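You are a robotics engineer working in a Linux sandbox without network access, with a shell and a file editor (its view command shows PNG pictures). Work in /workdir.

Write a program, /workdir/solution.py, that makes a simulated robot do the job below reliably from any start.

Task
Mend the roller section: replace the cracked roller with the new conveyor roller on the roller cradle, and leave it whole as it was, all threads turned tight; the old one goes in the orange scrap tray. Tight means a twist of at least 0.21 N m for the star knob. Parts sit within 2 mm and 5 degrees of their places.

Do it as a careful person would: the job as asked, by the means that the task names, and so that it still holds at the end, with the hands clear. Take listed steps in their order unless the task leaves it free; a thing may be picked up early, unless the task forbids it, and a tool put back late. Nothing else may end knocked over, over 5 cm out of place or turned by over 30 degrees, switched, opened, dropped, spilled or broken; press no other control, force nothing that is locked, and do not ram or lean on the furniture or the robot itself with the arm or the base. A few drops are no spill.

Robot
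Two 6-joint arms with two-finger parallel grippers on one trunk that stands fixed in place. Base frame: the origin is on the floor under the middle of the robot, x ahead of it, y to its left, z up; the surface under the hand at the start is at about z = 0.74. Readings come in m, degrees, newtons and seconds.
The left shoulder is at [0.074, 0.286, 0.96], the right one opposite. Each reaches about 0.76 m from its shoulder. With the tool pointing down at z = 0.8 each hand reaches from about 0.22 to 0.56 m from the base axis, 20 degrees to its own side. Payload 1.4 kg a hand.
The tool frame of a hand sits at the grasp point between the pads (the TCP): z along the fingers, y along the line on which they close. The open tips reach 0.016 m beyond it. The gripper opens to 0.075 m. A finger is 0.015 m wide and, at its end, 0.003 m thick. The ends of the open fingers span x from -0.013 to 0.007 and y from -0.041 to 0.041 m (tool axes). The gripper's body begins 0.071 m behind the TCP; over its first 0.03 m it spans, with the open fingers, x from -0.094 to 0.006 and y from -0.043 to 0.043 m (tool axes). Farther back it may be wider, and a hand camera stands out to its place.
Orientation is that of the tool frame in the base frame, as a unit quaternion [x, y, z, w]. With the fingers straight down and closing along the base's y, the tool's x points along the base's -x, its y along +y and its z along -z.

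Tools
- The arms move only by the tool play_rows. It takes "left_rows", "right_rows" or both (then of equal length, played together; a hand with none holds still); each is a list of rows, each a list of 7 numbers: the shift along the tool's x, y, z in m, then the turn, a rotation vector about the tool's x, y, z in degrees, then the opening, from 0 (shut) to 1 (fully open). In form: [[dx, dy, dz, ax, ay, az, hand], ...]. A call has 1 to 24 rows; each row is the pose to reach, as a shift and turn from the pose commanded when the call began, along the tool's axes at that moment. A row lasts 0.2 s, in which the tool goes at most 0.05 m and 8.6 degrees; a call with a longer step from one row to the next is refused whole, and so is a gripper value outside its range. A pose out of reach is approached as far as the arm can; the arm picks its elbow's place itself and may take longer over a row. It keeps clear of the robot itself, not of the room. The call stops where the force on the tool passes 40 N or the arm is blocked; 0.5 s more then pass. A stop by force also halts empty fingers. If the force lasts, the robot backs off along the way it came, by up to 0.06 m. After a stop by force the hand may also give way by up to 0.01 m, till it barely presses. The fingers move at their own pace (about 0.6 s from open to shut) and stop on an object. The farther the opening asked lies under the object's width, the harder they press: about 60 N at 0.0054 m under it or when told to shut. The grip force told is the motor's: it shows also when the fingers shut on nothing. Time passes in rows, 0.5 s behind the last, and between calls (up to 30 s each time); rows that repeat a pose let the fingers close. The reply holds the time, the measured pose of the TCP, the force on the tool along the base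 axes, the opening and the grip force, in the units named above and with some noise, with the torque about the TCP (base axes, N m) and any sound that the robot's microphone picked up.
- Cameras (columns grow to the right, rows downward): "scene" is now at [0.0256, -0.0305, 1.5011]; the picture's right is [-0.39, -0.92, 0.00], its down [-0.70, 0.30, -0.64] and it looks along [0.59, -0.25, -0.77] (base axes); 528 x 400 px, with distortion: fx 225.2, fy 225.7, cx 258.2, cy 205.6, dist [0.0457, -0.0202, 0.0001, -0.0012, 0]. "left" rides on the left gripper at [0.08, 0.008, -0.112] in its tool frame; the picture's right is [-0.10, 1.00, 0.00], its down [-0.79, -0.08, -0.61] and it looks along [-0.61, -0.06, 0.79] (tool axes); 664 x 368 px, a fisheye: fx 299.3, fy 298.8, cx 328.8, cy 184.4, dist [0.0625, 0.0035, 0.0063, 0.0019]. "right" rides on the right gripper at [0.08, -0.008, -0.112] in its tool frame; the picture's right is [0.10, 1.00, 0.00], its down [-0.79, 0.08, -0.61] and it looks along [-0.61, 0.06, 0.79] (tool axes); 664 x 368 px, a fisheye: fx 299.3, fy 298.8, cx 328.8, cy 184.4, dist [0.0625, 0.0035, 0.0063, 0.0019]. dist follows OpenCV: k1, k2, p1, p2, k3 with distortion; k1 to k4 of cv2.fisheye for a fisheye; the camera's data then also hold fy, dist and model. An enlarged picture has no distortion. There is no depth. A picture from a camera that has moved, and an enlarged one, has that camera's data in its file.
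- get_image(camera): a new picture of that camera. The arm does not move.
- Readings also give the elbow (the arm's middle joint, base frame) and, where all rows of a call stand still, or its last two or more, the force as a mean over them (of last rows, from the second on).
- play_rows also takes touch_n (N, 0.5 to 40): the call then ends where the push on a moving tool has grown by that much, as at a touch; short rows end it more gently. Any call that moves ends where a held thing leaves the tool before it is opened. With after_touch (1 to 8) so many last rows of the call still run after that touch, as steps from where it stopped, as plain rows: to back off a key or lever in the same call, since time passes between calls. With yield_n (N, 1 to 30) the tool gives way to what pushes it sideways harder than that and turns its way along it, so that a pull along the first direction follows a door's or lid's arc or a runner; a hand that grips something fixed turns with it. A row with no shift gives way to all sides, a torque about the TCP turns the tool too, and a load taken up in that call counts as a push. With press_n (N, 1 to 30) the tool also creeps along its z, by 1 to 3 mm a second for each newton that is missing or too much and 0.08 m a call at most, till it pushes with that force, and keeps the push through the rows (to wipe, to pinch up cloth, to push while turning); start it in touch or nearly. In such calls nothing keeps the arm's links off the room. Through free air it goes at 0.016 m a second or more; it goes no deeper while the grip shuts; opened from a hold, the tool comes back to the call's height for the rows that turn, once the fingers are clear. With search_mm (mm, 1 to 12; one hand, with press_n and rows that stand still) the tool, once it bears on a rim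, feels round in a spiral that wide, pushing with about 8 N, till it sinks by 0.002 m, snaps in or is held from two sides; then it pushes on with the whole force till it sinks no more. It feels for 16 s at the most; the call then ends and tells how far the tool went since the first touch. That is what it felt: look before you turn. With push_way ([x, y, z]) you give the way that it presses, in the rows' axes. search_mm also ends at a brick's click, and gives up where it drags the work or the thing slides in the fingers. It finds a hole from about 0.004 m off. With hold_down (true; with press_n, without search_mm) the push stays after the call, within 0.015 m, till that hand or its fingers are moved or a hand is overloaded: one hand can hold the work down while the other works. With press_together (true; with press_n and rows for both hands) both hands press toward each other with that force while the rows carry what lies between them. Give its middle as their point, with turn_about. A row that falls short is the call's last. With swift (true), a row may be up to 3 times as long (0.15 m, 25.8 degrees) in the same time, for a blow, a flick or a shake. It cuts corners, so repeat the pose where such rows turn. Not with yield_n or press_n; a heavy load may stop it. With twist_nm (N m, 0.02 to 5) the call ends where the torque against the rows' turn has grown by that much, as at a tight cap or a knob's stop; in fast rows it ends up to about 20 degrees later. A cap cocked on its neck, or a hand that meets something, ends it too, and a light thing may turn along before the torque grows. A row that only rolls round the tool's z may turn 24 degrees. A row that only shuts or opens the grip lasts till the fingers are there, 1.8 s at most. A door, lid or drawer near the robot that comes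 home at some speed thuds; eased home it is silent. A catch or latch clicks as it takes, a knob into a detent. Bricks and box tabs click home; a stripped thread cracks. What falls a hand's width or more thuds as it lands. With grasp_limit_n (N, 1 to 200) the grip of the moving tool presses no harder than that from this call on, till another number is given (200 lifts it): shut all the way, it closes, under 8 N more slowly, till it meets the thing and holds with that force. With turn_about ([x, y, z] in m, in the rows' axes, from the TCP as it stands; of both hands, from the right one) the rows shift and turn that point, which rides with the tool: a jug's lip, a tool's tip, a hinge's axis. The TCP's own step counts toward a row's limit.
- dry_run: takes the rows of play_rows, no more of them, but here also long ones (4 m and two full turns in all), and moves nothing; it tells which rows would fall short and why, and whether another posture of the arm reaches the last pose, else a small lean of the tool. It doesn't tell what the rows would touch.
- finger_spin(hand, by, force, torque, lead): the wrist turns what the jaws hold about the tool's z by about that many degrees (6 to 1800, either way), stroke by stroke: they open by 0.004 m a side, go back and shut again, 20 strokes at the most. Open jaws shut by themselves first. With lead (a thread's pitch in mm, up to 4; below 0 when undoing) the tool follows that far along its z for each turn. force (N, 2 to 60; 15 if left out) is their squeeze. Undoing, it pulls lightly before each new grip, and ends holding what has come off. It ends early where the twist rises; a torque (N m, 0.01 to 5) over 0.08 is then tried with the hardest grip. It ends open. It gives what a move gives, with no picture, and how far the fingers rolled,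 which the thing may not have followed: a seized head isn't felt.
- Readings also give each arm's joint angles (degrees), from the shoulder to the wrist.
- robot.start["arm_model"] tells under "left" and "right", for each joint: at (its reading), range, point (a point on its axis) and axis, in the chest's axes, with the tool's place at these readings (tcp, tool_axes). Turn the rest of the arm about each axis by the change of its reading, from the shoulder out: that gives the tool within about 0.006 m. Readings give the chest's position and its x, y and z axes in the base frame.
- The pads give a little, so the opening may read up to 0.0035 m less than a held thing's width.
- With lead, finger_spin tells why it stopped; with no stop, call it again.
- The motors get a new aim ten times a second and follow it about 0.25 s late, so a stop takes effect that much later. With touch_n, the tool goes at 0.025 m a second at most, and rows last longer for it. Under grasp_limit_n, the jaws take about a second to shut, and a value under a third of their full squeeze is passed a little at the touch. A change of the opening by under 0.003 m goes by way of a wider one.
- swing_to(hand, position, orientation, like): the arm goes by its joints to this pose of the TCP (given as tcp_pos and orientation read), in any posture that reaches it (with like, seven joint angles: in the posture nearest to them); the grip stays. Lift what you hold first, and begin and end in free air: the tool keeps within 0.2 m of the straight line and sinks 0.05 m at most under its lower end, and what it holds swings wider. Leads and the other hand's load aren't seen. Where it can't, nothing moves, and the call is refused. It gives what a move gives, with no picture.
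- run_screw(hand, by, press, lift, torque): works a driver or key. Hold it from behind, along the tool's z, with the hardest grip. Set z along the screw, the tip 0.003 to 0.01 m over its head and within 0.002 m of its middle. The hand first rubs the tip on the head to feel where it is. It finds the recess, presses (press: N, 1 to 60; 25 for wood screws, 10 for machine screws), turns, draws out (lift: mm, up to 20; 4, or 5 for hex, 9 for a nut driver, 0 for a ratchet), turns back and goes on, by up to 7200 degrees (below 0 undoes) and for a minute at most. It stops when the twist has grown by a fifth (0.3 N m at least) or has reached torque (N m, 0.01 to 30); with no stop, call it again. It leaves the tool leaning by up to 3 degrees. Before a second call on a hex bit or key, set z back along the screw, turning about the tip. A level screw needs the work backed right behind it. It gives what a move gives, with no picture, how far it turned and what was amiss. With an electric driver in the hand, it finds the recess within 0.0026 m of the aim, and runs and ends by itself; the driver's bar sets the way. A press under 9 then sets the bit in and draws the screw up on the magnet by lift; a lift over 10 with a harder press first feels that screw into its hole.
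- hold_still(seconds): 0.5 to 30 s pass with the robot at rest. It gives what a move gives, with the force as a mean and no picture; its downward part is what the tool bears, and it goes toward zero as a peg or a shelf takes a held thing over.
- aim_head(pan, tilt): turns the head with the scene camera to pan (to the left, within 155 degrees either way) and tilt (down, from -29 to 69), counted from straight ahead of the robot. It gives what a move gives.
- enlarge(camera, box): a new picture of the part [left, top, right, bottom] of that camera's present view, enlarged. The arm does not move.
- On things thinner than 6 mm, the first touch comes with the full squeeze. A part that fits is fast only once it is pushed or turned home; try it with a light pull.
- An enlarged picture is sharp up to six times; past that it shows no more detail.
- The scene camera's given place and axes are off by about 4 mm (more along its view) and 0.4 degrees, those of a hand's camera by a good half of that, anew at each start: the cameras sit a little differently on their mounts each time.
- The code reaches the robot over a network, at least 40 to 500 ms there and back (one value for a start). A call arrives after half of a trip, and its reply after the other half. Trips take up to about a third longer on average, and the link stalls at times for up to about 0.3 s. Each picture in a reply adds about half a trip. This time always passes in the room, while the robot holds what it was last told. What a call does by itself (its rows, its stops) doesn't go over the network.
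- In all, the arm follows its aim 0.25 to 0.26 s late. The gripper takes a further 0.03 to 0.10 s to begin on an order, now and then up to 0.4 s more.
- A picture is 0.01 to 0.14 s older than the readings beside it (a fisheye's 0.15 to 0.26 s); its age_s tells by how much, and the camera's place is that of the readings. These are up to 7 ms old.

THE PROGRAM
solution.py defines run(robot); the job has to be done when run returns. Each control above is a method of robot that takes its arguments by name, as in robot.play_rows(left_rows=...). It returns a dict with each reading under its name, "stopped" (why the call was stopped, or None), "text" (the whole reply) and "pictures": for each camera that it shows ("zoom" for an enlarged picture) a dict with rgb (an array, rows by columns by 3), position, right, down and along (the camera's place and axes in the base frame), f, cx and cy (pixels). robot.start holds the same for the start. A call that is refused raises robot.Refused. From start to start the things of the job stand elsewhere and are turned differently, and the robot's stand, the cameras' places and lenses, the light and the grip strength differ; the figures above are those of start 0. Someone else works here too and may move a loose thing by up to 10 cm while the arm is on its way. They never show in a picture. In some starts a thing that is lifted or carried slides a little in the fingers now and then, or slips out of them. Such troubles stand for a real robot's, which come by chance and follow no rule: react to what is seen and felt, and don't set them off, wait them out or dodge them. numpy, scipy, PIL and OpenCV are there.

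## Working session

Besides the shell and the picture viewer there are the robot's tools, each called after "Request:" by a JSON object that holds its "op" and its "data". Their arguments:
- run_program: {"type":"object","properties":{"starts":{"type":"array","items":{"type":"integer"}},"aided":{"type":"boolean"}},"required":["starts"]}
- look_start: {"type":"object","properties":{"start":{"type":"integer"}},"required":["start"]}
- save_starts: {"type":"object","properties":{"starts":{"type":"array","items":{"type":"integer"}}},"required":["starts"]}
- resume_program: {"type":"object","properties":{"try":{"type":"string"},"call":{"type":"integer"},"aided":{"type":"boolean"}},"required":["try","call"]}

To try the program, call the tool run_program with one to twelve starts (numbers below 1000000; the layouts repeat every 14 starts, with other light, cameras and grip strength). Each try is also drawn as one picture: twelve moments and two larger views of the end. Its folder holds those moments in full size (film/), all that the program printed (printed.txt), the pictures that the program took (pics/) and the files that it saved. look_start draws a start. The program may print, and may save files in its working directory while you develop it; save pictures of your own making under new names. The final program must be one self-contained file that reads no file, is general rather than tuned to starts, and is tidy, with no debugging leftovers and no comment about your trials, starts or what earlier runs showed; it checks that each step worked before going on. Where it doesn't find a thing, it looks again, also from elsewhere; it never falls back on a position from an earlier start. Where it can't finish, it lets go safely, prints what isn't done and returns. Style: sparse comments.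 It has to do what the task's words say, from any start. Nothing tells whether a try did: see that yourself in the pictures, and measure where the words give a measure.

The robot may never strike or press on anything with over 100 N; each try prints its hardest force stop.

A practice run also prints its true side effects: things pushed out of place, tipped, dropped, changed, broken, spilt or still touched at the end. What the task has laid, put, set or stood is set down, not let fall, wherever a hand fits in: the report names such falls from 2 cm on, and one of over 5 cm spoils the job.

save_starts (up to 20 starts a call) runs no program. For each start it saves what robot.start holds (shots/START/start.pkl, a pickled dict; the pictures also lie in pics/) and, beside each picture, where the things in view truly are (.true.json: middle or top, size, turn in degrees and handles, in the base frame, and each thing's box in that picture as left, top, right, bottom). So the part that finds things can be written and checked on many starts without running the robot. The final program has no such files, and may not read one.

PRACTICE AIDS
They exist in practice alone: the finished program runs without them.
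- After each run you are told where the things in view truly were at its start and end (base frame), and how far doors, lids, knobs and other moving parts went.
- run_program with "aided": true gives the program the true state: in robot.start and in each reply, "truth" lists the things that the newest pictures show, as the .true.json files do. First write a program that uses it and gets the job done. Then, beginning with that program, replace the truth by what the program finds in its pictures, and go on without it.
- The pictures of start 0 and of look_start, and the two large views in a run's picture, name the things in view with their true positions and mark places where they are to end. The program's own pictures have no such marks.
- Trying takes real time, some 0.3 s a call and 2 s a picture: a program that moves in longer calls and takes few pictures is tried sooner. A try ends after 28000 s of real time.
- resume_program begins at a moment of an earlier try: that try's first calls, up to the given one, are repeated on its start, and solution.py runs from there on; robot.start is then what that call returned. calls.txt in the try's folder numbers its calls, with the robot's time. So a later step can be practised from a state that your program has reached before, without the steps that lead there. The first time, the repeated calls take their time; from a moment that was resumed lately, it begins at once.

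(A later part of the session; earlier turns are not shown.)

```bash
cd /workdir; cat src/a_geom.py src/b_vision.py src/c_parts.py
```

```text
"""Replace the cracked roller of the roller section.

The near star knob and guide rail come off, the cracked roller is tilted out from under
the far rail, the new one goes in the same way, and rail and knob go back on.

All places are given in the section's frame: origin in the middle, level with the top of
its walls, x across and away from the robot, y along it. The arms' readings are corrected
by matching edge models of the parts to the hand cameras' pictures.
"""
import cv2
import numpy as np
from scipy.spatial.transform import Rotation

inv, norm = np.linalg.inv, np.linalg.norm
X, Y, Z = np.eye(3)
DEG = np.pi / 180

BENCH_HEIGHT = 0.74
TABLE = -0.05
RAIL_X = 0.06
RAIL_HALF = np.array([0.15, 0.009, 0.01])
PIN_Y = 0.1016
SLOTS = (np.arange(6) - 2.5) * 0.0508
AXLE_Z = -0.0055
ROLLER_R = 0.0125
KNOB_Z = 0.03
OPEN = 0.075
PITCH = 25
HOVER = 0.05
ROBOT_PLATE = ((0, 0, 0.7), (0.18, 0.45, 0.19))
CLOSE_UP = [182, 68, 482, 368]


class Trouble(Exception):
    """A step did not work."""


class Lost(Trouble):
    def __init__(self, part, how="slipped out of the fingers"):
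        super().__init__(f"the {part.name} {how}")
        part.lost = True


# Geometry

def rot(v):
    return Rotation.from_rotvec(v).as_matrix()


def rotvec(R):
    return Rotation.from_matrix(R).as_rotvec()


def frame(p=(0, 0, 0), R=np.eye(3)):
    T = np.eye(4)
    T[:3, :3], T[:3, 3] = R, p
    return T


def turn(axis, degrees):
    return frame(R=rot(axis * degrees * DEG))


def lying(x, y, z, yaw):
    return frame((x, y, z)) @ turn(Z, yaw)


def heading(T):
    return np.arctan2(T[1, 0], T[0, 0]) / DEG


def apply(T, points):
    return np.asarray(points) @ T[:3, :3].T + T[:3, 3]


def unit(v):
    return v / (norm(v, axis=-1, keepdims=True) + 1e-15)


def diff(A, B):
    return np.r_[A[:3, 3] - B[:3, 3], rotvec(A[:3, :3] @ B[:3, :3].T)]


def nudge(T, d):
    return frame(T[:3, 3] + d[:3], rot(d[3:]) @ T[:3, :3])


def corners(middle, half, n=2):
    grid = np.stack(np.meshgrid(*[np.linspace(-1, 1, n)] * 3), -1).reshape(-1, 3)
    return np.asarray(middle) + grid * half


def down(yaw=0, tilt=0, roll=0):
    """Fingers down; tilt leans them along the heading, roll about it."""
    return turn(Z, yaw) @ turn(X, roll) @ turn(Y, 180 - tilt)


# Pictures

class View:
    def __init__(self, picture):
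        self.focal = np.array([picture["f"], picture.get("fy", picture["f"])])
        self.centre = np.array([picture["cx"], picture["cy"]])
        self.lens, self.dist = picture.get("model"), picture.get("dist")
        self.number = picture.get("number")  #dev
        axes = np.array([picture["right"], picture["down"], picture["along"]]).T
        self.given = self.pose = frame(picture["position"], rot(rotvec(axes)))
        image = cv2.GaussianBlur(picture["rgb"].astype(np.float32), (0, 0), 0.7)
        logs = np.log(image[::4, ::4].reshape(-1, 3) + 4)
        self.image = image / np.exp(np.median(logs - logs.mean(1, keepdims=True), 0))
        self.mask = np.ones(image.shape[:2], np.uint8)

    def pixels(self, points):
        """Picture places of points in the camera's frame."""
        k = self.dist
        if self.lens == "fisheye":
            r = norm(points[..., :2], axis=-1) + 1e-12
            a = np.arctan2(r, points[..., 2])
            u = points[..., :2] * (a * np.polyval([*k[3::-1], 1], a * a) / r)[..., None]
        else:
            u = points[..., :2] / np.maximum(points[..., 2:], 1e-3)
            if self.lens:
                x, y = u[..., 0], u[..., 1]
                r2 = np.minimum(x * x + y * y, 3)
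                g = np.polyval([k[4], k[1], k[0], 1], r2)
                u = np.stack([x * g + 2 * k[2] * x * y + k[3] * (r2 + 2 * x * x),
                              y * g + 2 * k[3] * x * y + k[2] * (r2 + 2 * y * y)], -1)
        return np.clip(u * self.focal + self.centre, -5000, 5000)

    def project(self, points):
        return self.pixels(apply(inv(self.pose), points))

    def sample(self, u):
        u = u.astype(np.float32)
        return cv2.remap(self.image, u[..., 0], u[..., 1], cv2.INTER_LINEAR,
                         borderMode=cv2.BORDER_REPLICATE)

    def sees(self, u):
        ok = ((u > 3) & (u < np.array(self.mask.shape[::-1]) - 4)).all(-1)
        i = np.rint(u[ok]).astype(int)
        ok[ok] = self.mask[i[:, 1], i[:, 0]] > 0
        return ok

    def hide(self, points, margin=3):
        hull = cv2.convexHull(np.rint(self.project(points)).astype(np.int32))
        cv2.fillConvexPoly(self.mask, hull, 0)
        cv2.polylines(self.mask, [hull], True, 0, 2 * margin)

    def without(self, *solids):
        other = object.__new__(View)
        other.__dict__ = dict(self.__dict__, mask=self.mask.copy())
        for points in solids:
            other.hide(points)
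        return other


# Edge models: rows of point, direction, outward side, and the colour that falls off outward

BRIGHT = np.ones(3) / 3
DARK = -BRIGHT
BLUE = np.array([-1.3, -0.5, 1.6])
TAN = np.array([1.0, 0.6, -1.5])
ORANGE = np.array([0.8, -0.2, -0.6])


def edges(points, along, outward, colour):
    return np.hstack([np.broadcast_to(a, points.shape) for a in (points, along, outward, colour)])


def line(a, b, outward, colour, gap=0.004):
    a, b = np.asarray(a, float), np.asarray(b, float)
    n = int(np.ceil(norm(b - a) / gap))
    return edges(a + np.outer((np.arange(n) + 0.5) / n, b - a), unit(b - a), outward, colour)


def circle(n):
    a = np.arange(n) * 2 * np.pi / n
    return np.c_[np.cos(a), np.sin(a), 0 * a]


def hole(middle, radius):
    ring = circle(12)
    return edges(middle + radius * ring, np.cross(Z, ring), ring, DARK)


def outline(points, eye, colour, gap=0.004):
    """The silhouette of a convex solid."""
    middle = points.mean(0)
    rays = unit(points - eye)
    ahead = unit(rays.mean(0))
    side = unit(np.cross(ahead, np.eye(3)[abs(ahead).argmin()]))
    flat = rays @ np.c_[side, np.cross(ahead, side)] / np.maximum(rays @ ahead, 0.02)[:, None]
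    a = points[cv2.convexHull(1e3 * flat.astype(np.float32), returnPoints=False)[:, 0]]
    span = np.roll(a, -1, 0) - a
    outward = unit(np.cross(span, a - eye))
    outward *= np.sign(((a - middle) * outward).sum(1))[:, None]
    counts = np.ceil(norm(span, axis=1) / gap).astype(int)
    i = np.repeat(np.arange(len(a)), counts)
    part = np.concatenate([(np.arange(n) + 0.5) / n for n in counts])
    return edges(a[i] + span[i] * part[:, None], unit(span[i]), outward[i], colour)


def unhidden(model, eye, boxes):
    points = model[:, :3]
    ray = np.where(abs(eye - points) < 1e-9, 1e-9, eye - points)
    seen = np.ones(len(points), bool)
    for middle, half in boxes:
        t = [(np.add(middle, s * np.asarray(half)) - points) / ray for s in (-1, 1)]
        enter, leave = np.minimum(*t).max(1), np.maximum(*t).min(1)
        seen &= (leave < np.maximum(enter, 0)) | (enter > 1)
    return model[seen]


def visible(view, M, model):
    """Points, picture places, picture normals and colours of a model at M in the camera."""
    rows = model(inv(M)[:3, 3])
    points = apply(M, rows[:, :3])
    u = view.pixels(points)
    along, outward = (view.pixels(points + 1e-4 * rows[:, i:i + 3] @ M[:3, :3].T) - u for i in (3, 6))
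    normals = unit(along)[:, ::-1] * [-1, 1]
    normals *= np.where((normals * outward).sum(1) < 0, -1, 1)[:, None]
    ok = view.sees(u) & (points[:, 2] > 0.02)
    return points[ok], u[ok], normals[ok], rows[ok, 9:]


def nearest_edges(view, u, normals, colours, reach):
    t = np.arange(-reach - 1.5, reach + 1.6, 0.5)
    across = u[:, None] + normals[:, None] * t[:, None]
    along = (normals[:, ::-1] * [-1, 1])[:, None]
    profile = sum(view.sample(across + k * along) for k in (-1, 0, 1)) / 3
    level = (profile * colours[:, None]).sum(-1) / (profile.mean((1, 2)) + 25)[:, None]
    fall = level[:, :-2] - level[:, 2:]
    mid, t = fall[:, 1:-1], t[2:-2]
    merit = np.minimum(mid, 0.15) * np.exp(-0.5 * (t / reach) ** 2) + 1e-3 * mid
    merit *= (mid >= fall[:, :-2]) & (mid > fall[:, 2:])
    best = merit.argmax(1)
    a, b, c = (fall[np.arange(len(u)), best + k] for k in range(3))
    weight = np.clip((b - 0.015) / 0.05, 0, 1) * (merit.max(1) > 0)
    return (t[best] + 0.25 * (a - c) / np.minimum(a - 2 * b + c, -1e-6)) * (weight > 0), weight


class Match:
    """Fits models, which share the pose M in the camera, to their views.

    spread is the prior covariance of a shift and turn along the model's own axes.
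    """

    def __init__(self, pairs, M, spread, reach=8):
        prior, x = inv(spread), np.zeros(6)
        self.M, self.share, self.count = M, 0.0, 0
        for reach in np.geomspace(reach, 1.5, 7):
            found = [self.measure(view, model, reach) for view, model in pairs]
            J, gap, weight = (np.concatenate(a) for a in zip(*found))
            if len(gap) < 8:
                return
            step = np.zeros(6)
            for i in range(6):
                scale = max(0.5, 0.6 * reach * 0.7 ** i)
                w = weight / (1 + ((gap - J @ step) / scale) ** 2) ** 2
                self.cov = inv(J.T @ (J * w[:, None]) + prior)
                step = self.cov @ (J.T @ (w * gap) - prior @ x)
            x = x + step
            self.M = M @ nudge(np.eye(4), x)
        good = (abs(gap - J @ step) < 0.8) & (weight > 0.3)
        self.share, self.count, self.change = good.mean(), good.sum(), x

    def measure(self, view, model, reach):
        points, u, normals, colours = visible(view, self.M, model)
        if not len(u):
            return np.zeros((0, 6)), np.zeros(0), np.zeros(0)
        shift = np.stack([((view.pixels(points + 1e-5 * axis) - u) * normals).sum(1) / 1e-5
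                          for axis in self.M[:3, :3].T], 1)
        J = np.c_[shift, np.cross(apply(inv(self.M), points), shift)]
        return J, *nearest_edges(view, u, normals, colours, reach)


def spread(shift_mm, turn_deg):
    return np.diag(np.r_[np.ones(3) / 1000 * shift_mm, np.ones(3) * DEG * turn_deg] ** 2)


def best_shift(view, poses, model, span, step=3):
    """The pose, of those given, and the shift in the picture that suit the model best."""
    smooth = cv2.GaussianBlur(view.image, (0, 0), 0.7 * step)
    smooth = np.log(smooth + 25)
    slopes = [cv2.Sobel(smooth, -1, *d) / 8 for d in ((1, 0), (0, 1))]
    steps = np.arange(-(span // step), span // step + 1) * step
    shifts = np.stack(np.meshgrid(steps, steps), -1).reshape(-1, 2)
    best = (-np.inf, poses[0], np.zeros(2))
    for M in poses:
        _, u, normals, colours = visible(view, M, model)
        if len(u) < 8:
            continue
        keep = slice(None, None, 1 + len(u) // 400)
        at = np.rint(u[keep, None] + shifts).astype(int).clip(0, np.array(view.mask.shape[::-1]) - 1)
        at = at[..., 1], at[..., 0]
        rise = sum((slope[at] * colours[keep, None]).sum(-1) * normals[keep, None, i]
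                   for i, slope in enumerate(slopes))
        score = (np.tanh(-12 * step * rise) * view.mask[at]).mean(0)
        if score.max() > best[0]:
            best = (score.max(), M, shifts[score.argmax()])
    return best[1], best[2] / view.focal


class Plan:
    """A view redrawn from above for things at height z."""

    def __init__(self, view, z, low, high, cell):
        self.cell = cell
        x, y = np.meshgrid(np.arange(low[0], high[0], cell), np.arange(low[1], high[1], cell))
        self.points = np.stack([x, y, np.full_like(x, z)], -1)
        u = view.project(self.points)
        self.seen = view.sees(u)
        logs = np.log(view.sample(u) + 4)
        self.logs = logs - (np.median(logs[self.seen], 0) if self.seen.any() else 0)
        self.light = self.logs.mean(-1)

    def mean(self, values, kernel):
        seen = self.seen.astype(np.float32)
        total, part = (cv2.filter2D(a, -1, kernel / kernel.sum(), borderType=cv2.BORDER_CONSTANT)
                       for a in (values.astype(np.float32) * seen, seen))
        return total / np.maximum(part, 0.05), part

    def axes(self, radius, yaw):
        n = int(radius / self.cell) + 1
        x, y = np.meshgrid(*[np.arange(-n, n + 1) * self.cell] * 2)
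        c, s = np.cos(yaw * DEG), np.sin(yaw * DEG)
        return abs(c * x + s * y), abs(c * y - s * x)

    def bar(self, values, half, yaw, gap, rim=0.014):
        """How much a rectangle of that half size stands out from its surroundings."""
        a, b = self.axes(norm(half + gap + rim), yaw)
        inside, part = self.mean(values, 1.0 * ((a < half[0]) & (b < half[1])))
        outside = np.maximum(a - half[0], b - half[1])
        around = self.mean(values, 1.0 * ((outside > gap) & (outside < gap + rim)))[0]
        return (inside - around) * np.clip(part / 0.6, 0, 1) * (0.8 + 0.2 * part)

    def peaks(self, score, yaws, count=3, apart=0.04):
        maps = np.array([score(yaw) for yaw in yaws])
        best, found = maps.max(0), []
        for _ in range(count):
            i = np.unravel_index(best.argmax(), best.shape)
            found.append((best[i], lying(*self.points[i], yaws[maps[:, i[0], i[1]].argmax()])))
            best[norm(self.points - self.points[i], axis=-1) < apart] = -1
        return found


# The parts; rollers and rails lie along their own x

ROLLER_BODY = np.vstack([circle(32)[:, [2, 0, 1]] * r + X * x * s
                         for x, r in ((0.048, ROLLER_R), (0.05, 0.0105)) for s in (-1, 1)])
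FINGER = np.array([[6.6, 19.0, -40.4], [6.3, 7.43, -12.07], [6.0, 2.69, 16.13], [5.25, 0.1, 15.5],
                   [-4.97, 0.05, 15.38], [-18.0, 0.09, 1.05], [-51.1, 2.4, -35.2]]) / 1000
SECTION_BOXES = [((0, 0, -0.015), (0.07, 0.153, 0.035)), ((0, 0, -0.046), (0.092, 0.153, 0.004)),
                 ((RAIL_X, 0, 0.03), (0.016, 0.016, 0.01)), ((-RAIL_X, 0, 0.03), (0.016, 0.016, 0.01))]


def box_distance(points, boxes):
    return min((abs(points - middle) - half).max(1).min() for middle, half in boxes)


def roller_edges(colour):
    return lambda eye: outline(ROLLER_BODY, eye, colour, 0.003)


def rail_edges(eye):
    holes = [hole([x, 0, 0.01], 0.0034) for x in (-PIN_Y, PIN_Y)]
    return np.vstack([outline(corners(0, RAIL_HALF), eye, BRIGHT), *holes])


def knob_edges(eye):
    ring = circle(60)
    rim = ring * (0.0147 + 0.0013 * np.cos(np.arange(60) * np.pi / 5))[:, None]
    along = unit(np.roll(rim, -1, 0) - np.roll(rim, 1, 0))
    outward = np.cross(along, Z)
    facing = ((eye - rim) * outward).sum(1) > 0
    rim = rim + np.outer(np.where(facing, -0.005, 0.0095), Z)
    steady = abs((unit(eye - rim) * outward).sum(1)) > 0.08
    return edges(rim, along, outward, DARK)[steady]


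def tray_edges(eye):
    return outline(np.vstack([corners((0, 0, 0.0155), (0.085, 0.055, 0.002)),
                              corners((0, 0, -0.016), (0.082, 0.052, 0.0015))]), eye, ORANGE)


class Part:
    """A loose thing; gap is how far the fingertips stay above its underside."""

    def __init__(self, name, half, model, colour, gap=0.002):
        self.name, self.half, self.edges, self.colour = name, np.array(half), model, colour
        self.pose, self.lost, self.fitted, self.gap = None, False, False, gap
        self.width, self.long = 2 * half[1], half[0] > 1.2 * half[1]

    def solid(self, T, n=2):
        return apply(T, corners(0, self.half, n))

    def distance(self, points):
        return box_distance(apply(inv(self.pose), points), [(0, self.half)])


def finger_edges(opening):
    rows = []
    for s in (-1, 1):
        points = FINGER * [1, s, 1] + Y * s * opening / 2
        for a, b, outward in zip(points, points[1:], (s * Y, s * Y, X + Z, -s * Y, -s * Y, -s * Y)):
            rows.append(line(a + 0.12 * (b - a), b - 0.12 * (b - a), outward, DARK, norm(b - a) / 10))
    return lambda eye: np.vstack(rows)


def gripper_solids(opening):
    """Points of the convex pieces of the gripper: fingertips, finger roots, body."""
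    def piece(levels, s):
        return np.array([[x, s * (opening / 2 + y), z]
                         for z in np.linspace(*levels, 5)
                         for x in np.linspace(0.0065, 0.9 * z - 0.0195, 5)
                         for y in (0, np.interp(z, [-0.07, -0.012, 0.016], [0.033, 0.0075, 0.003]))])
    fingers = [piece(levels, s) for levels in ((0.016, -0.012), (-0.012, -0.07)) for s in (-1, 1)]
    return fingers + [corners((-0.04, 0, -0.086), (0.054, max(0.05, opening / 2 + 0.035), 0.016), 6)]


def hand_points(opening):
    wrist = corners((-0.044, 0, -0.17), (0.05, 0.05, 0.07), 4)
    camera = corners((0.055, 0, -0.125), (0.045, 0.025, 0.025), 3)
    return np.vstack([*gripper_solids(opening), wrist, camera])


def slot_pose(index):
    return frame((0, SLOTS[index], AXLE_Z))


def rail_seat(side):
    return lying(side * RAIL_X, 0, RAIL_HALF[2], 90)


def section_edges(rollers, near_rail):
    """rollers: the colour of each roller that is in its place, by slot."""
    sides = (-1, 1) if near_rail else (1,)
    knobs = [((s * RAIL_X, 0, 0.032), (0.017, 0.017, 0.013)) for s in (-1, 1)]
    walls = [((s * RAIL_X, 0, -0.025), (0.009, 0.152, 0.0245)) for s in (-1, 1)]
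    rails = [((s * RAIL_X, 0, 0.01), (0.009, 0.15, 0.0105)) for s in sides]
    bodies = [((0, y, AXLE_Z), (0.0505, 0.011, 0.012)) for y in SLOTS]
    if not near_rail:
        knobs[0] = ((-RAIL_X, 0, 0.016), (0.005, 0.005, 0.017))

    def placed(T, model, eye):
        rows = model(apply(inv(T), eye))
        return np.hstack([apply(T, rows[:, :3]), rows[:, 3:6] @ T[:3, :3].T,
                          rows[:, 6:9] @ T[:3, :3].T, rows[:, 9:]])

    def model(eye):
        rows = [unhidden(placed(rail_seat(s), rail_edges, eye), eye, knobs + bodies) for s in sides]
        rows += [unhidden(placed(slot_pose(i), roller_edges(colour), eye), eye,
                          knobs + walls + rails + bodies[:i] + bodies[i + 1:])
                 for i, colour in rollers.items()]
        return np.vstack(rows)
    return model
```

```bash
cd /workdir; cat src/d_arm.py src/e_bench.py
```

```text
# The arms

class Chain:
    """The kinematics of one arm."""
    JOINTS = [0, 1, 3, 4, 5, 6]

    def __init__(self, start, side):
        model = start["arm_model"][side]
        chest = frame(start["chest position"], rot(rotvec(np.array(start["chest axes"]).T)))
        self.zero = np.radians(model["at"])[self.JOINTS]
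        self.low, self.high = np.radians(model["range"])[self.JOINTS].T
        self.points = apply(chest, model["point"])[self.JOINTS]
        self.axes = unit(np.array(model["axis"]) @ chest[:3, :3].T)[self.JOINTS]
        self.tool = chest @ frame(model["tcp"], rot(rotvec(np.array(model["tool_axes"]).T)))

    def forward(self, q):
        R, t, points, axes = np.eye(3), np.zeros(3), [], []
        for point, axis, Q in zip(self.points, self.axes, rot(self.axes * (q - self.zero)[:, None])):
            points.append(R @ point + t)
            axes.append(R @ axis)
            t, R = t + R @ (point - Q @ point), R @ Q
        T = frame(t, R) @ self.tool
        return T, np.c_[np.cross(axes, T[:3, 3] - points), axes].T

    def solve(self, T, q):
        """Joint angles near q for the pose T, and by how much they miss it."""
        weight = np.repeat([1, 0.2], 3)
        for _ in range(40):
            F, J = self.forward(q)
            miss, J = diff(T, F) * weight, J * weight[:, None]
            if norm(miss) < 1e-5:
                break
            step = np.linalg.solve(J.T @ J + 2e-5 * np.eye(6), J.T @ miss)
            q = np.clip(q + step * min(1, 0.4 / abs(step).max()), self.low, self.high)
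        return q, norm(miss)

    def slack(self, q):
        """Degrees left to the nearest limit; a straight elbow is given more room."""
        return min(*(q - self.low), *(self.high - q), q[2] - 20 * DEG) / DEG


class Hand:
    """An arm with its gripper and camera.

    A Kalman filter keeps the errors of the readings: an offset for each joint, the error
    of the section's place, and a second offset for each joint that fades as it moves.
    """
    WANDER = np.r_[np.zeros(12), np.radians([0.15, 0.15, 0.2, 0.25, 0.25, 0.25])] ** 2

    def __init__(self, robot, side):
        self.robot, self.side = robot, side
        self.sign = 1 if side == "left" else -1
        self.chain = Chain(robot.start, side)
        self.section = np.eye(4)
        self.errors = np.zeros(18)
        self.cov = np.diag(np.r_[np.radians([1, 2, 2, 3, 2, 3]), [0.006] * 3, 0.003, 0.003, 0.01,
                                 np.zeros(6)] ** 2 + self.WANDER)
        self.width = OPEN
        self.part = self.seat = None
        self.touching = self.awake = self.parked = False
        self.note(robot.start)
        self.command, self.rest = self.read, self.q
        self.mount = self.given_mount = inv(self.read) @ View(robot.start["pictures"][side]).given

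    def note(self, reply):
        def reading(name):
            return np.array(reply[f"{self.side}_{name}"])
        self.read = frame(reading("tcp_pos"), Rotation.from_quat(reading("orientation")).as_matrix())
        self.q = self.chain.solve(self.read, np.radians(reading("joint angles"))[Chain.JOINTS])[0]
        self.force, self.moment = reading("ft_force"), reading("moment")
        self.opening = float(reading("opening"))

    def corrected(self, q, change=0):
        errors = self.errors + change
        tool = self.chain.forward(q + errors[:6] + errors[12:])[0]
        return inv(nudge(self.section, errors[6:12])) @ tool

    @property
    def pose(self):
        return self.corrected(self.q)

    @property
    def held(self):
        return self.pose @ self.seat

    def holding(self, position, yaw):
        """The tool's pose, with that heading, in which the held part lies level at position."""
        back = inv(self.seat)
        lobes = 0 if self.part.long else 90 - heading(back @ turn(Z, 90))
        return lying(*position, yaw + lobes) @ back

    def joints(self, pose, near=None):
        """The joint readings at which the tool truly has this pose, or None."""
        offsets = self.errors[:6] + self.errors[12:]
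        goal = nudge(self.section, self.errors[6:12]) @ pose
        q, miss = self.chain.solve(goal, self.rest if near is None else near + offsets)
        return q - offsets if miss < 1e-3 else None

    def slack(self, pose):
        q = self.joints(pose)
        return -1 if q is None else self.chain.slack(q)

    def play(self, aims, **options):
        """Plays poses in the terms of the readings; tells why it stopped, if it did."""
        base = self.command
        for i in range(0, len(aims), 24):
            steps = [inv(base) @ T for T in aims[i:i + 24]]
            rows = [[*T[:3, 3], *rotvec(T[:3, :3]) / DEG, self.width / OPEN] for T in steps]
            before = self.q
            reply = self.robot.play_rows(**{f"{self.side}_rows": np.array(rows).tolist()}, **options)
            self.note(reply)
            fade = np.r_[np.ones(12), np.exp(-abs(self.q - before) / 0.1 - 0.02)]
            self.errors = self.errors * fade
            self.cov = self.cov * np.outer(fade, fade) + np.diag((1 - fade ** 2) * self.WANDER)
            self.command, base = self.command @ steps[-1], base @ steps[-1]
            pull = 1 if reply["stopped"] else 0 if self.touching else 0.2
            self.command = nudge(self.command, pull * diff(self.read, self.command))
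            dev_play(self, reply, base, options)  #dev
            if self.part and self.opening < self.part.width - 0.006:
                part, self.part = self.part, None
                raise Lost(part)
            if reply["stopped"]:
                if "touch_n" in options or "twist_nm" in options:
                    return reply["stopped"]
                raise Trouble(f"the {self.side} arm {reply['stopped']}")

    def follow(self, poses, **options):
        q, aims = self.q, []
        for pose in poses:
            q = self.joints(pose, q)
            if q is None or self.chain.slack(q) < 0.5:
                raise Trouble(f"the {self.side} arm cannot reach {pose[:3, 3].round(2)}")
            aims.append(self.chain.forward(q)[0])
        return self.play(aims, **options)

    def commanded(self):
        return self.pose @ inv(self.read) @ self.command

    def move(self, goal, step=0.02, turn_step=6, **options):
        start = self.commanded()
        d = diff(goal, start)
        n = int(max(norm(d[:3]) / step, norm(d[3:]) / DEG / turn_step)) + 1
        poses = [nudge(start, d * i / n) for i in range(1, n + 1)] + [goal]
        return self.follow(poses, **options)

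    def shift(self, by, **options):
        return self.move(frame(by) @ self.commanded(), **options)

    def settle(self, goal, within=0.001):
        """Works off the lag of the joints by the readings; only in free air."""
        for _ in range(3):
            if self.off(goal) < within:
                return
            self.command = nudge(self.command, 0.3 * diff(self.read, self.command))
            self.move(goal)

    def creep(self, start, way, arrived, step=0.0025):
        """Edges on from start, working off the lag across the way; False where it stalls."""
        self.touching, stalls = True, 0
        for i in range(1, 20):
            before = self.pose[:3, 3] @ way
            self.follow([frame(way * step * i) @ start] * 2)
            if arrived():
                return True
            stalls = stalls + 1 if i * step > 0.006 and self.pose[:3, 3] @ way < before + 0.3 * step else 0
            if stalls == 2:
                break
            lag, along = diff(self.read, self.command), self.section[:3, :3] @ way
            lag[:3] -= along * (lag[:3] @ along)
            self.command = nudge(self.command, 0.5 * lag)
        return False

    def off(self, goal):
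        d = diff(goal, self.pose)
        return max(norm(d[:3]), 0.08 * norm(d[3:]))

    def route(self, *goals):
        """The joint angles of a way through the goals, or None."""
        stops = [self.chain.solve(self.command, self.q)[0]] + [self.joints(goal) for goal in goals]
        if any(q is None for q in stops):
            return None
        way = []
        for a, b in zip(stops, stops[1:]):
            coarse = [self.chain.forward(q)[0] for q in np.linspace(a, b, 13)]
            d = np.array([diff(A, B) for A, B in zip(coarse, coarse[1:])])
            n = 12 * max(norm(d[:, :3], axis=1).max() / 0.035, norm(d[:, 3:], axis=1).max() / DEG / 7.5)
            way += list(np.linspace(a, b, int(n) + 2)[1:])
        return way + way[-1:]

    def drive(self, way):
        self.play([self.chain.forward(q)[0] for q in way])

    def open(self, width):
        self.part, self.width = None, width
        self.play([self.command])
        self.touching = False

    def shut(self, force):
        self.width, self.touching = 0, True
        self.play([self.command], grasp_limit_n=force)

    def grasp(self, part, pose, force):
        self.shut(force)
        if abs(self.opening - part.width) > 0.005:
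            self.open(part.width + 0.015)
            raise Trouble(f"the {self.side} hand missed the {part.name}")
        T = inv(self.pose) @ pose
        z = unit(T[:3, 2] * [1, 0, 1])
        y = Y if part.long else unit(np.cross(z, T[:3, 0]))
        self.part, self.seat = part, frame(T[:3, 3] * [1, 0, 1], np.c_[np.cross(y, z), y, z])

    def picture(self, box=None):
        if box:
            view = View(self.robot.enlarge(camera=self.side, box=box)["pictures"]["zoom"])
        else:
            view = View(self.robot.get_image(camera=self.side)["pictures"][self.side])
        self.read = view.given @ inv(self.given_mount)
        self.q = self.chain.solve(self.read, self.q)[0]
        view.pose = self.pose @ self.mount
        return view

    def look(self, box=None):
        view = self.picture(box)
        for points in gripper_solids(self.opening):
            view.hide(apply(self.pose, points))
        return view

    def calibrate(self):
        """Finds how the camera sits relative to the fingers."""
        pairs = []
        for width in (OPEN, 0.03):
            self.open(width)
            pairs.append((self.picture(CLOSE_UP), finger_edges(self.opening)))
        M = inv(self.given_mount)
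        _, shift = best_shift(pairs[0][0], [M], pairs[0][1], 30, 2)
        match = Match(pairs, frame((*shift * M[2, 3], 0)) @ M, spread(4, 0.15))
        dev_log("calibrate", self.side, match.share, (inv(match.M) - self.given_mount)[:3, 3] * 1000)  #dev
        if match.share > 0.55:
            self.mount = inv(match.M)
        return match.share > 0.55

    def sight(self, view, model):
        """Corrects the readings by a view of the section; tells whether that worked."""
        pose = self.pose
        J = np.array([diff(self.corrected(self.q, 1e-5 * e), pose) for e in np.eye(18)]).T / 1e-5
        expected = J @ self.cov @ J.T
        doubt = np.sqrt(np.trace(expected[3:, 3:])) / DEG
        turns = np.arange(-6, 7, 3) if doubt > 1.5 else [0]
        M, shift = best_shift(view, [turn(Z, a) @ inv(view.pose) for a in turns], model,
                              48 if doubt > 1.5 else 15)
        M = frame(R=rot([-shift[1], shift[0], 0])) @ M
        match = Match([(view, model)], M, spread(15, 4), 10 if doubt > 1.5 else 6)
        dev_fit("sight", view, match, model)  #dev
        if match.share < 0.5 or match.count < 90:
            return False
        seen = inv(match.M) @ inv(self.mount)
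        lever = np.eye(6)
        lever[:3, 3:] = np.cross(np.eye(3), seen[:3, 3]).T
        noise = lever @ match.cov @ lever.T / 2 + spread(0.1, 0.06)
        news, total = diff(seen, pose), expected + noise
        dev_log("  news", news * MM_DEG, "chi2 %.0f" % (news @ inv(total) @ news))  #dev
        if news @ inv(total) @ news > 60 and (match.share < 0.65 or match.count < 150):
            return False
        gain = self.cov @ J.T @ inv(total)
        self.errors, self.cov = self.errors + gain @ news, self.cov - gain @ J @ self.cov
        view.pose = self.pose @ self.mount
        return True

    def inspect(self, view):
        """Measures how the held part sits in the fingers; tells whether that worked."""
        part, camera = self.part, inv(self.mount)
        axes = np.kron(np.eye(2), self.seat[:3, :3].T)
        give = axes @ spread([3, 0.4, 3], [0.5, 4, 0.5 if part.long else 10]) @ axes.T
        match = Match([(view, part.edges)], camera @ self.seat, give, 6)
        if match.share < 0.7:
            poses = [camera @ nudge(self.seat, np.r_[0.003 * x, 0, 0.003 * z, Y * a * DEG]) @ turn(Z, b)
                     for x in range(-5, 6) for z in range(-3, 4) for a in range(-21, 22, 7)
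                     for b in ((0,) if part.long else (0, 30))]
            other = Match([(view, part.edges)], best_shift(view, poses, part.edges, 0)[0], give, 6)
            if other.share > match.share + 0.1 and other.count > 1.1 * match.count:
                match = other
        dev_fit("inspect " + part.name, view, match, part.edges)  #dev
        if match.share < 0.5:
            return False
        change = diff(self.mount @ match.M, self.seat)
        dev_log("  slid", change * MM_DEG)  #dev
        within_noise = norm(change[:3]) < 0.0025 and norm(change[3:]) < 2 * DEG
        self.seat = nudge(self.seat, change * (0.4 if within_noise else 1))
        return True
# The bench

def level(T, long=True):
    """T with its y axis level, and its x axis too unless the thing is long."""
    x = unit(T[:3, 0] * [1, 1, long])
    y = unit(np.cross(Z, x))
    return frame(T[:3, 3], np.c_[x, y, np.cross(x, y)])


def beside_section(view):
    return view.without(*[corners(middle, half, 5) for middle, half in SECTION_BOXES[::2]])


def candidates(part, view, middle, radius, count, z=None):
    z = TABLE + part.half[2] if z is None else z
    reach = radius + part.half[0] + 0.04
    plan = Plan(view, z, middle[:2] - reach, middle[:2] + reach, 0.002 if radius < 0.2 else 0.004)
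    colour = np.clip(plan.logs @ part.colour, 0, 0.6)
    near = norm(plan.points[..., :2] - middle[:2], axis=-1) < radius
    half = np.minimum(part.half[:2], [0.05 if part.half[0] < 0.07 else 1, 1])
    yaws = np.arange(0, 180, 1 + 0.4 // part.half[0]) if part.long else [0]
    found = plan.peaks(lambda yaw: plan.bar(colour, half, yaw, 0.8 * part.half[2]) * near, yaws, count, part.half[0] + 0.02)
    return [T for score, T in found if score > max(0.08, 0.5 * found[0][0])]


def fit_part(part, view, T):
    """The match of a part that lies at about T."""
    turns = (-4, 0, 4) if part.long else (0, 15, 30, 45)
    poses = [inv(view.pose) @ frame(Z * z) @ T @ turn(Z, a) for a in turns for z in (-0.006, 0, 0.006)]
    M, shift = best_shift(view, poses, part.edges, 24, 2)
    M = frame(R=rot([-shift[1], shift[0], 0])) @ M
    match = Match([(view, part.edges)], M, spread([8, 8, 5], [1.5, 1.5, 8]), 5)
    dev_fit("find " + part.name, view, match, part.edges)  #dev
    match.whole = match.count / len(part.edges(inv(match.M)[:3, 3]))
    match.merit = match.share + 0.5 * match.whole if match.share > 0.55 and match.whole > 0.25 else 0
    match.pose = level(view.pose @ match.M, part.long)
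    return match


def spot(part, view, radius):
    """Where a hand's view shows the part, near where it was, or None."""
    view = beside_section(view)
    matches = [fit_part(part, view, part.pose)]
    if matches[0].share < 0.8 or not matches[0].merit:
        matches += [fit_part(part, view, T) for T in candidates(part, view, part.pose[:3, 3], radius, 3)]
    best = max(matches, key=lambda match: match.merit)
    return best.pose if best.merit else None


class Bench:
    """What the head camera shows."""
    HEAD = [(-20, 58), (10, 55), (-45, 55)]
    LOW, HIGH, CELL = np.array([-0.4, -0.65]), np.array([0.4, 0.65]), 0.004

    def __init__(self, robot):
        self.robot = robot
        self.correction = np.eye(4)
        self.view = self.section = self.cracked = None
        self.parts, self.fields = [], {}

    def look(self, pan, tilt):
        self.robot.aim_head(pan=pan, tilt=tilt)
        self.view = View(self.robot.get_image(camera="scene")["pictures"]["scene"])
        self.view.pose = self.correction @ self.view.given

    def zoom(self, middle, radius):
        size = np.array(self.view.mask.shape[::-1])
        half = size / size[1] * self.view.focal[0] * radius / norm(middle - self.view.pose[:3, 3])
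        half = np.maximum(half, size / 12)
        at = np.clip(self.view.project(middle), half, size - half)
        box = np.r_[at - half, at + half].astype(int).tolist()
        view = View(self.robot.enlarge(camera="scene", box=box)["pictures"]["zoom"])
        view.pose = self.correction @ view.given
        return view

    def find_section(self):
        model = section_edges({}, True)
        for head in self.HEAD:
            self.look(*head)
            plan = Plan(self.view, BENCH_HEIGHT - TABLE + 0.02, (0.2, -0.6), (0.8, 0.6), 0.004)

            def rails(yaw):
                across, along = plan.axes(0.19, yaw)
                off = abs(across - RAIL_X)
                on = (off < 0.008) & (along < 0.15)
                beside = (abs(off - 0.029) < 0.011) & (along < 0.15)
                beyond = (off < 0.012) & (abs(along - 0.169) < 0.011)
                return plan.mean(plan.light, 1.0 * on)[0] - plan.mean(plan.light, 1.0 * (beside | beyond))[0]

            for _, T in plan.peaks(rails, np.arange(-45, 46, 3)):
                view = self.zoom(T[:3, 3], 0.18)
                poses = [inv(view.pose) @ T @ lying(0, 0, z - 0.02, a)
                         for a in range(-2, 3) for z in (-0.02, 0, 0.02)]
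                M, shift = best_shift(view, poses, model, 24, 2)
                match = Match([(view, model)], frame((*shift * M[2, 3], 0)) @ M, spread(20, [0.4, 0.4, 3]), 6)
                dev_fit("section", view, match, model)  #dev
                if match.share > 0.75:
                    return self.take_section(view, match)
        raise Trouble("the roller section is not in sight")

    def take_section(self, view, match):
        seen = view.given @ match.M
        self.section, self.correction = level(seen, False), inv(seen)
        for v in (view, self.view):
            v.pose = self.correction @ v.given
        tops = np.array([apply(slot_pose(i), corners((0, 0, 0.011), (0.03, 0.004, 0), 5)) for i in range(6)])
        colours = np.median(np.log(view.sample(view.project(tops)) + 4), axis=1)
        odd = (np.median(colours, axis=0) - colours) @ BLUE
        if odd.max() < 0.3:
            raise Trouble("no cracked roller is in sight")
        self.cracked = int(odd.argmax())

    def find(self, part):
        """Searches the whole bench for a part, with the arms out of the way."""
        for head in [None] + self.HEAD:
            if head:
                self.look(*head)
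            for T in candidates(part, beside_section(self.view), np.zeros(3), 0.6, 4):
                match = fit_part(part, beside_section(self.zoom(T[:3, 3], part.half[0] + 0.03)), T)
                if match.merit:
                    part.pose, part.lost = match.pose, False
                    dev_log("found", part.name, dev_pose(part.pose))  #dev
                    return
        raise Trouble(f"the {part.name} is not in sight")

    def filled(self, tray):
        """Whether something the size of a roller lies in the tray."""
        view = self.zoom(tray.pose[:3, 3], 0.11)
        inside = apply(tray.pose, corners((0, 0, tray.half[2]), (0.075, 0.045, 0), 24))
        orange = np.log(view.sample(view.project(inside)[None])[0] + 4) @ ORANGE
        dev_log("filled", np.mean(orange < 0.5 * np.median(orange)), np.median(orange))  #dev
        return np.mean(orange < 0.5 * np.median(orange)) > 0.06

    def map_clutter(self):
        """Notes where things stand that are none of the known parts, and which are tall."""
        view = self.view.without(*[corners(middle, np.add(half, 0.003)) for middle, half in SECTION_BOXES],
                                 *[part.solid(part.pose) for part in self.parts])
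        plan = Plan(self.view, TABLE, self.LOW, self.HIGH, self.CELL)
        slope = np.hypot(*[cv2.Sobel(plan.logs, -1, *d) / 8 for d in ((1, 0), (0, 1))]).max(-1)
        busy = (slope > 0.05) | (norm(plan.logs - plan.light[..., None], axis=-1) > 0.17) | ~plan.seen
        busy = cv2.morphologyEx(busy.astype(np.uint8), cv2.MORPH_CLOSE, np.ones((3, 3)))
        labels = cv2.connectedComponents(1 - busy, connectivity=4)[1]
        near = (norm(plan.points[..., :2], axis=-1) < 0.3) & (labels > 0)
        low = (labels != np.bincount(labels[near]).argmax()) & (view.sees(view.project(plan.points)) | ~plan.seen)
        low = cv2.morphologyEx(low.astype(np.uint8), cv2.MORPH_OPEN, np.ones((4, 4))) > 0
        tall = low & (plan.points[..., 0] > -0.2)
        eye = view.pose[:3, 3]
        for z in np.arange(0.02, 0.2, 0.02):
            behind = eye + (plan.points - eye) * (eye[2] - TABLE) / (eye[2] - TABLE - z)
            tall &= low[self.cells(behind)]
        for top, taken in ((TABLE + 0.035, low), (0.5, tall)):
            outside, inside = (cv2.distanceTransform(a.astype(np.uint8), cv2.DIST_L2, 3) for a in (~taken, taken))
            self.fields[top] = (outside - inside) * self.CELL

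    def cells(self, points):
        i = np.rint((np.clip(points[..., :2], self.LOW, self.HIGH - 2 * self.CELL) - self.LOW) / self.CELL)
        return i[..., 1].astype(int), i[..., 0].astype(int)

    def clearance(self, points, but=()):
        """How far the points keep from everything on the bench."""
        gaps = [np.maximum(field[self.cells(points)], points[:, 2] - top) for top, field in self.fields.items()]
        return min(np.min(gaps), box_distance(points, SECTION_BOXES),
                   box_distance(apply(self.section, points), [ROBOT_PLATE]),
                   *[part.distance(points) for part in self.parts if part not in but])
```

```bash
cd /workdir; cat src/f_handling.py; cat src/dev.py
```

```text
# Picking up and setting down

def backed(pose, by):
    return pose @ frame(-Z * by)


def over_stud(z, yaw):
    return frame((-RAIL_X, 0, z)) @ down(yaw)


def raised(pose, z):
    return frame(Z * max(0, z - pose[2, 3])) @ pose


def grip_pose(part, T, yaw=0, pitch=0, roll=0, offset=0):
    """A grip on a part at T, as deep as the surface under it allows."""
    tips = apply(down(0, pitch, roll), np.vstack(gripper_solids(part.width + 0.004)[:2]))
    height = (part.gap - part.half[2] - tips[:, 2].min()) / np.cos(roll * DEG)
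    return T @ turn(Z, yaw) @ turn(X, roll) @ frame((offset, 0, height)) @ down(0, pitch)


class Handler:
    HAND_OVER = (-0.15, 0.22)

    def __init__(self, robot):
        self.hands = self.right, self.left = Hand(robot, "right"), Hand(robot, "left")
        self.bench = Bench(robot)
        self.rollers, self.near_rail = {}, True

    def section_model(self):
        return section_edges(self.rollers, self.near_rail)

    def park(self, hand):
        if not hand.parked:
            goal = inv(hand.section) @ frame((0.12, 0.6 * hand.sign, 0.98)) @ down(75 * hand.sign)
            if self.bench.fields:
                self.travel(hand, inv(hand.section) @ frame((0.3, 0.35 * hand.sign, 0.96)) @ down(20 * hand.sign))
            hand.drive(hand.route(goal))
            hand.parked = True

    def travel(self, hand, goal):
        """Goes to the goal by the first way that keeps clear of everything."""
        hand.parked = False
        start = hand.pose
        points = hand_points(hand.opening)
        if hand.part:
            points = np.vstack([points, hand.part.solid(hand.seat, 7)])
        ways = [[goal]]
        for z in (0.03, 0.07, 0.12):
            ends = raised(start, z), raised(goal, z)
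            inner = nudge(ends[0], diff(ends[1], ends[0]) * [0.5, 0.5, 0.5, 0, 0, 0])
            inner = frame(inner[:3, 3] - 0.06 * X) @ down(0, 15)
            ways += [[*ends, goal], [ends[0], inner, ends[1], goal]]
        best, most = None, -np.inf
        for way in filter(None, (hand.route(*goals) for goals in ways)):
            swept = [apply(hand.corrected(q), points) for q in way]
            gaps = np.array([min(self.bench.clearance(p), p[:, 2].min() - TABLE) for p in swept])
            merit = -np.sum(np.minimum(gaps - 0.015, 0) ** 2) ** 0.5
            if merit > most + 0.003:
                best, most = way, merit
            if merit > -0.003:
                break
        dev_log("travel", hand.side, dev_pose(goal @ np.diag([-1., 1, -1, 1])), "merit mm", most * 1000)  #dev
        if best is None:
            raise Trouble(f"the {hand.side} arm cannot reach {goal[:3, 3].round(2)}")
        hand.drive(best)

    def sight(self, hand, view=None):
        view = view or hand.look()
        rest = view.without(hand.part.solid(hand.held, 5)) if hand.part else view
        seen = hand.sight(rest, self.section_model())
        view.pose = rest.pose
        return seen

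    def align(self, hand, goal, within=0.0008):
        """Brings the hand to goal(), which is taken anew after each picture."""
        for _ in range(4):
            hand.settle(goal(), within)
            view = hand.look()
            seen = (not hand.part or hand.inspect(view)) and self.sight(hand, view)
            if seen and norm(diff(goal(), hand.pose)[:3]) < 2 * within:
                return hand.settle(goal(), within)
            if not seen:
                hand.shift((0.004, -0.004, 0.004))
        if not seen:
            raise Trouble(f"the {hand.side} camera does not make out the work")

    def use(self, hand):
        """Clears the bench for a hand; the first time, learns its errors from views of the section."""
        self.park(self.hands[hand is self.right])
        if hand.awake:
            return
        if hand is self.right:
            poses = [frame((-0.1, -0.04, 0.12)) @ down(0), over_stud(0.08, 60), over_stud(0.07, 120),
                     over_stud(0.08, -30), over_stud(0.07, -90)]
        else:
            poses = [frame((-0.1, 0.15, 0.12)) @ down(-65, 15), frame((-0.11, 0.12, 0.1)) @ down(-30, 20),
                     frame((-0.08, 0.14, 0.09)) @ down(10, 20)]
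        calibrated = False
        for pose in filter(lambda pose: hand.slack(pose) > 5, poses):
            self.travel(hand, pose)
            calibrated = calibrated or hand.calibrate()
            hand.awake |= calibrated and self.sight(hand)
        if not hand.awake:
            raise Trouble(f"the {hand.side} camera does not make out the section")

    def grips(self, hand, part, T):
        """Grips on a part at T that the arm can reach, with their costs, the cheapest first."""
        if not part.long:
            T = frame(T[:3, 3])
            options = [(abs(yaw) / 60, yaw, 0, 0, 0) for yaw in range(-90, 91, 30)]
        elif part.half[0] > 0.1:
            options = [(abs(pitch) / 5 + yaw / 30, yaw, pitch, 0, 0) for yaw in (0, 180) for pitch in (0, 15, -15, 30)]
        else:
            options = [(abs(pitch - PITCH) / 10 + (roll / 8) ** 2 + abs(offset + 0.005) * 50, yaw, pitch, roll, offset)
                       for yaw in (0, 180) for pitch in (PITCH, 15, 35, 0, -20, 45)
                       for roll in (0, -8, 8, -15, 15, -22, 22, -30, 30) for offset in (-0.005, -0.022, 0.012)]
        points = hand_points(part.width + 0.012)
        best = (np.inf, None)
        for cost, *angles in sorted(options):
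            if cost >= best[0]:
                break
            pose = grip_pose(part, T, *angles)
            stages = pose, backed(pose, 0.025), backed(pose, HOVER), frame(Z * 0.025) @ pose
            gap = self.bench.clearance(np.vstack([apply(P, points) for P in stages]), [part])
            cost += (max(0, 0.015 - gap) / 0.006) ** 2
            if cost < best[0] and (slack := hand.slack(pose)) > 4:
                slack = min(slack, hand.slack(stages[3]))
                cost += (max(0, 20 - slack) / 8) ** 2
                if slack > 4 and cost < best[0]:
                    best = (cost, pose)
                    dev_best = (angles, "gap", gap * 1000, "slack", slack)  #dev
        dev_log("grip plan", hand.side, part.name, best[0], *(dev_best if best[1] is not None else ()))  #dev
        return best

    def plan_grip(self, hand, part):
        pose = self.grips(hand, part, part.pose)[1]
        if pose is None:
            raise Trouble(f"the {part.name} is out of reach of the {hand.side} arm")
        return pose

    def see(self, hand, part, radius):
        """Finds the part anew in the hand's picture; tells how far that moved it."""
        view = hand.look()
        self.sight(hand, view)
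        if hand.part:
            view.hide(hand.part.solid(hand.held, 5))
        pose = spot(part, view, radius)
        if pose is None:
            raise Lost(part, "is not where it was")
        if pose[:3, 0] @ part.pose[:3, 0] < 0:
            pose = pose @ turn(Z, 180)
        change, part.pose = diff(pose, part.pose), pose
        dev_log("see", part.name, dev_pose(pose))  #dev
        return norm(change[:3]) + part.long * part.half[0] * norm(change[3:])

    def sits(self, hand, part, pose):
        """Whether a picture shows the part at that place in the section."""
        for shift in (Z * 0.05, X * -0.02, Y * 0.02):
            hand.shift(shift, step=0.015)
            view = hand.look()
            self.sight(hand, view)
            match = max((Match([(view, part.edges)], inv(view.pose) @ pose @ turn(Z, a), spread(3, [1, 3, 5]), 6)
                         for a in ([0] if part.long else range(0, 60, 15))), key=lambda match: match.count)
            off = inv(pose) @ view.pose @ match.M
            dev_fit("sits " + part.name, view, match, part.edges)  #dev
            dev_log("  off", diff(off, np.eye(4)) * MM_DEG)  #dev
            if match.share > 0.45 and norm(off[:3, 3]) < 0.005 and (not part.long or off[0, 0] > np.cos(3 * DEG)):
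                return True
        return False

    def fetch(self, hand, part):
        """Picks a part up; where it lies badly for that hand, the other brings it over."""
        other = self.hands[hand is self.right]
        cost = self.grips(hand, part, part.pose)[0]
        if cost > 40 and self.grips(other, part, part.pose)[0] < cost / 2:
            self.pick(other, part)
            self.set_aside(other, self.HAND_OVER, (0, 30, 60, 90, -30, -60), hand)
        self.pick(hand, part)

    def pick(self, hand, part):
        self.use(hand)
        hand.open(part.width + 0.03)
        self.travel(hand, backed(self.plan_grip(hand, part), 0.11))
        self.see(hand, part, 0.14)
        for _ in range(4):
            pose = self.plan_grip(hand, part)
            relative = (inv(part.pose) if part.long else frame(-part.pose[:3, 3])) @ pose
            self.travel(hand, backed(pose, HOVER))
            if self.see(hand, part, 0.12) < 0.012:
                break
        else:
            raise Trouble(f"the {part.name} does not lie still")
        pose = (part.pose if part.long else frame(part.pose[:3, 3])) @ relative
        hand.width = part.width + 0.014
        hand.move(backed(pose, 0.025))
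        hand.settle(backed(pose, 0.025), 0.0015)
        hand.move(pose, 0.01)
        hand.settle(pose, 0.0015)
        hand.grasp(part, part.pose, 30)
        self.bench.parts.remove(part)
        hand.shift(Z * 0.025, step=0.01)
        hand.touching = False
        if not hand.inspect(hand.look()):
            dev_log("no inspection after pick")  #dev

    def free_place(self, hand, wish, yaws, taker):
        """A tool pose that lays the held part on the bench near wish, handy for the taker."""
        part = hand.part
        points = hand_points(part.width + 0.016)
        steps = np.arange(-0.26, 0.261, 0.01)
        places = np.array([(wish[0] + x, wish[1] + y, TABLE + part.half[2]) for x in steps for y in steps])

        def handy(T):
            poses = [grip_pose(part, T, yaw, PITCH * part.long) for yaw in (0, 180)] if taker else []
            return not taker or any(self.bench.clearance(apply(P, points)) > 0.008 and taker.slack(P) > 15
                                    for P in poses)

        best = (np.inf, None)
        for yaw in yaws:
            origin = hand.holding((0, 0, 0), yaw)
            body = np.vstack([apply(origin, points), part.solid(origin @ hand.seat, 9)])
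            costs = 30 * norm(places[:, :2] - wish, axis=1) + abs(yaw - yaws[0]) / 30
            for i in np.argsort(costs):
                if costs[i] >= best[0]:
                    break
                pose = frame(places[i]) @ origin
                own = part.solid(pose @ hand.seat, 9)
                cost = costs[i] + (max(0, 0.02 - self.bench.clearance(body + places[i])) / 0.005) ** 2
                cost += sum((max(0, 0.04 - other.distance(own)) / 0.012) ** 2 for other in self.bench.parts)
                if cost < best[0] and hand.slack(pose) > 15 and handy(pose @ hand.seat):
                    best = (cost, pose)
        dev_log("free place", part.name, best[0], *([dev_pose(best[1] @ hand.seat)] if best[1] is not None else []))  #dev
        if best[1] is None:
            raise Trouble(f"there is no room for the {part.name}")
        return best[1]

    def lay(self, hand, pose):
        """Sets the held part down by touch, lets go and backs off."""
        part = hand.part
        hand.move(frame(Z * 0.008) @ pose, 0.015)
        hand.touching = True
        hand.shift(-Z * 0.022, step=0.004, touch_n=3)
        if hand.pose[2, 3] > pose[2, 3] + 0.012:
            raise Trouble(f"something is in the way of the {part.name}")
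        part.pose = level(hand.held, part.long)
        hand.open(part.width + 0.012)
        self.bench.parts.append(part)
        hand.move(backed(hand.commanded(), HOVER), 0.015)

    def set_aside(self, hand, wish, yaws, taker=None):
        part = hand.part
        pose = self.free_place(hand, wish, yaws, taker)
        self.travel(hand, frame(Z * 0.03) @ pose)
        self.lay(hand, pose)
        self.see(hand, part, 0.1)
import pickle as _pickle
MM_DEG = np.repeat([1000, 1 / DEG], 3)
np.set_printoptions(precision=1, suppress=True, linewidth=200, floatmode="fixed")
_DEV = {"n": 0, "t": 0, "txt": None, "pk": None, "fit": 0, "truth": None}
def dev_log(*a):
    if _DEV["txt"] is None: print(*a); return
    print("[%d %.0f]" % (_DEV["n"], _DEV["t"]), *[("%.2f" % x if isinstance(x, float) else x) for x in a], file=_DEV["txt"], flush=True)
def dev_note(k, v):
    if _DEV["pk"]: _pickle.dump(("note", k, v), _DEV["pk"]); _DEV["pk"].flush()
def dev_pose(T):
    return "%s y%.1f p%.1f r%.1f" % (T[:3, 3] * 1000, heading(T), np.arcsin(np.clip(T[2, 0], -1, 1)) / DEG, np.arcsin(np.clip(T[2, 1], -1, 1)) / DEG)
def dev_play(h, r, base, options):
    n = h.side
    dev_log(n[0], dev_pose(h.pose @ np.diag([-1., 1, -1, 1])), "lag", diff(h.read, base) * MM_DEG, "F", h.force, "Mz %.2f" % h.moment[2],
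            "w %.1f/%.0f" % (h.opening * 1000, r[n + "_grip_force"]), " ".join("%s=%s" % kv for kv in options.items()), (r["stopped"] or "")[:110],
            *[l for l in r["text"].split("\n") if "sound" in l or "heard" in l])
def dev_fit(what, view, match, model):
    _DEV["fit"] += 1
    dev_log("fit#%d" % _DEV["fit"], what, "%.2f/%d" % (match.share, match.count))
    if _DEV["pk"]:
        p, u, nn, c = visible(view, match.M, model)
        ok = np.zeros(len(u), bool)
        if len(u):
            d, w = nearest_edges(view, u, nn, c, 1.5); ok = (abs(d) < .8) & (w > .3)
        dev_note("fit", (_DEV["fit"], what, view.number, u.astype(np.float32), ok, match.M, view.pose, np.packbits(view.mask)))
class Logged:
    def __init__(s, robot):
        s.r = robot; s.start = robot.start; s.Refused = robot.Refused
        _DEV["pk"] = open("log.pkl", "wb"); _DEV["txt"] = open("log.txt", "w")
        _pickle.dump(("start", {}, dict(robot.start)), _DEV["pk"])
    def __getattr__(s, k):
        fn = getattr(s.r, k)
        def call(**kw):
            out = fn(**kw); _DEV["n"] += 1; _DEV["t"] = out.get("t", _DEV["t"]); _DEV["truth"] = out.get("truth", _DEV["truth"])
            for p in out["pictures"].values(): p["number"] = _DEV["n"]
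            _pickle.dump((k, kw, dict(out)), _DEV["pk"]); _DEV["pk"].flush()
            return out
        return call
```

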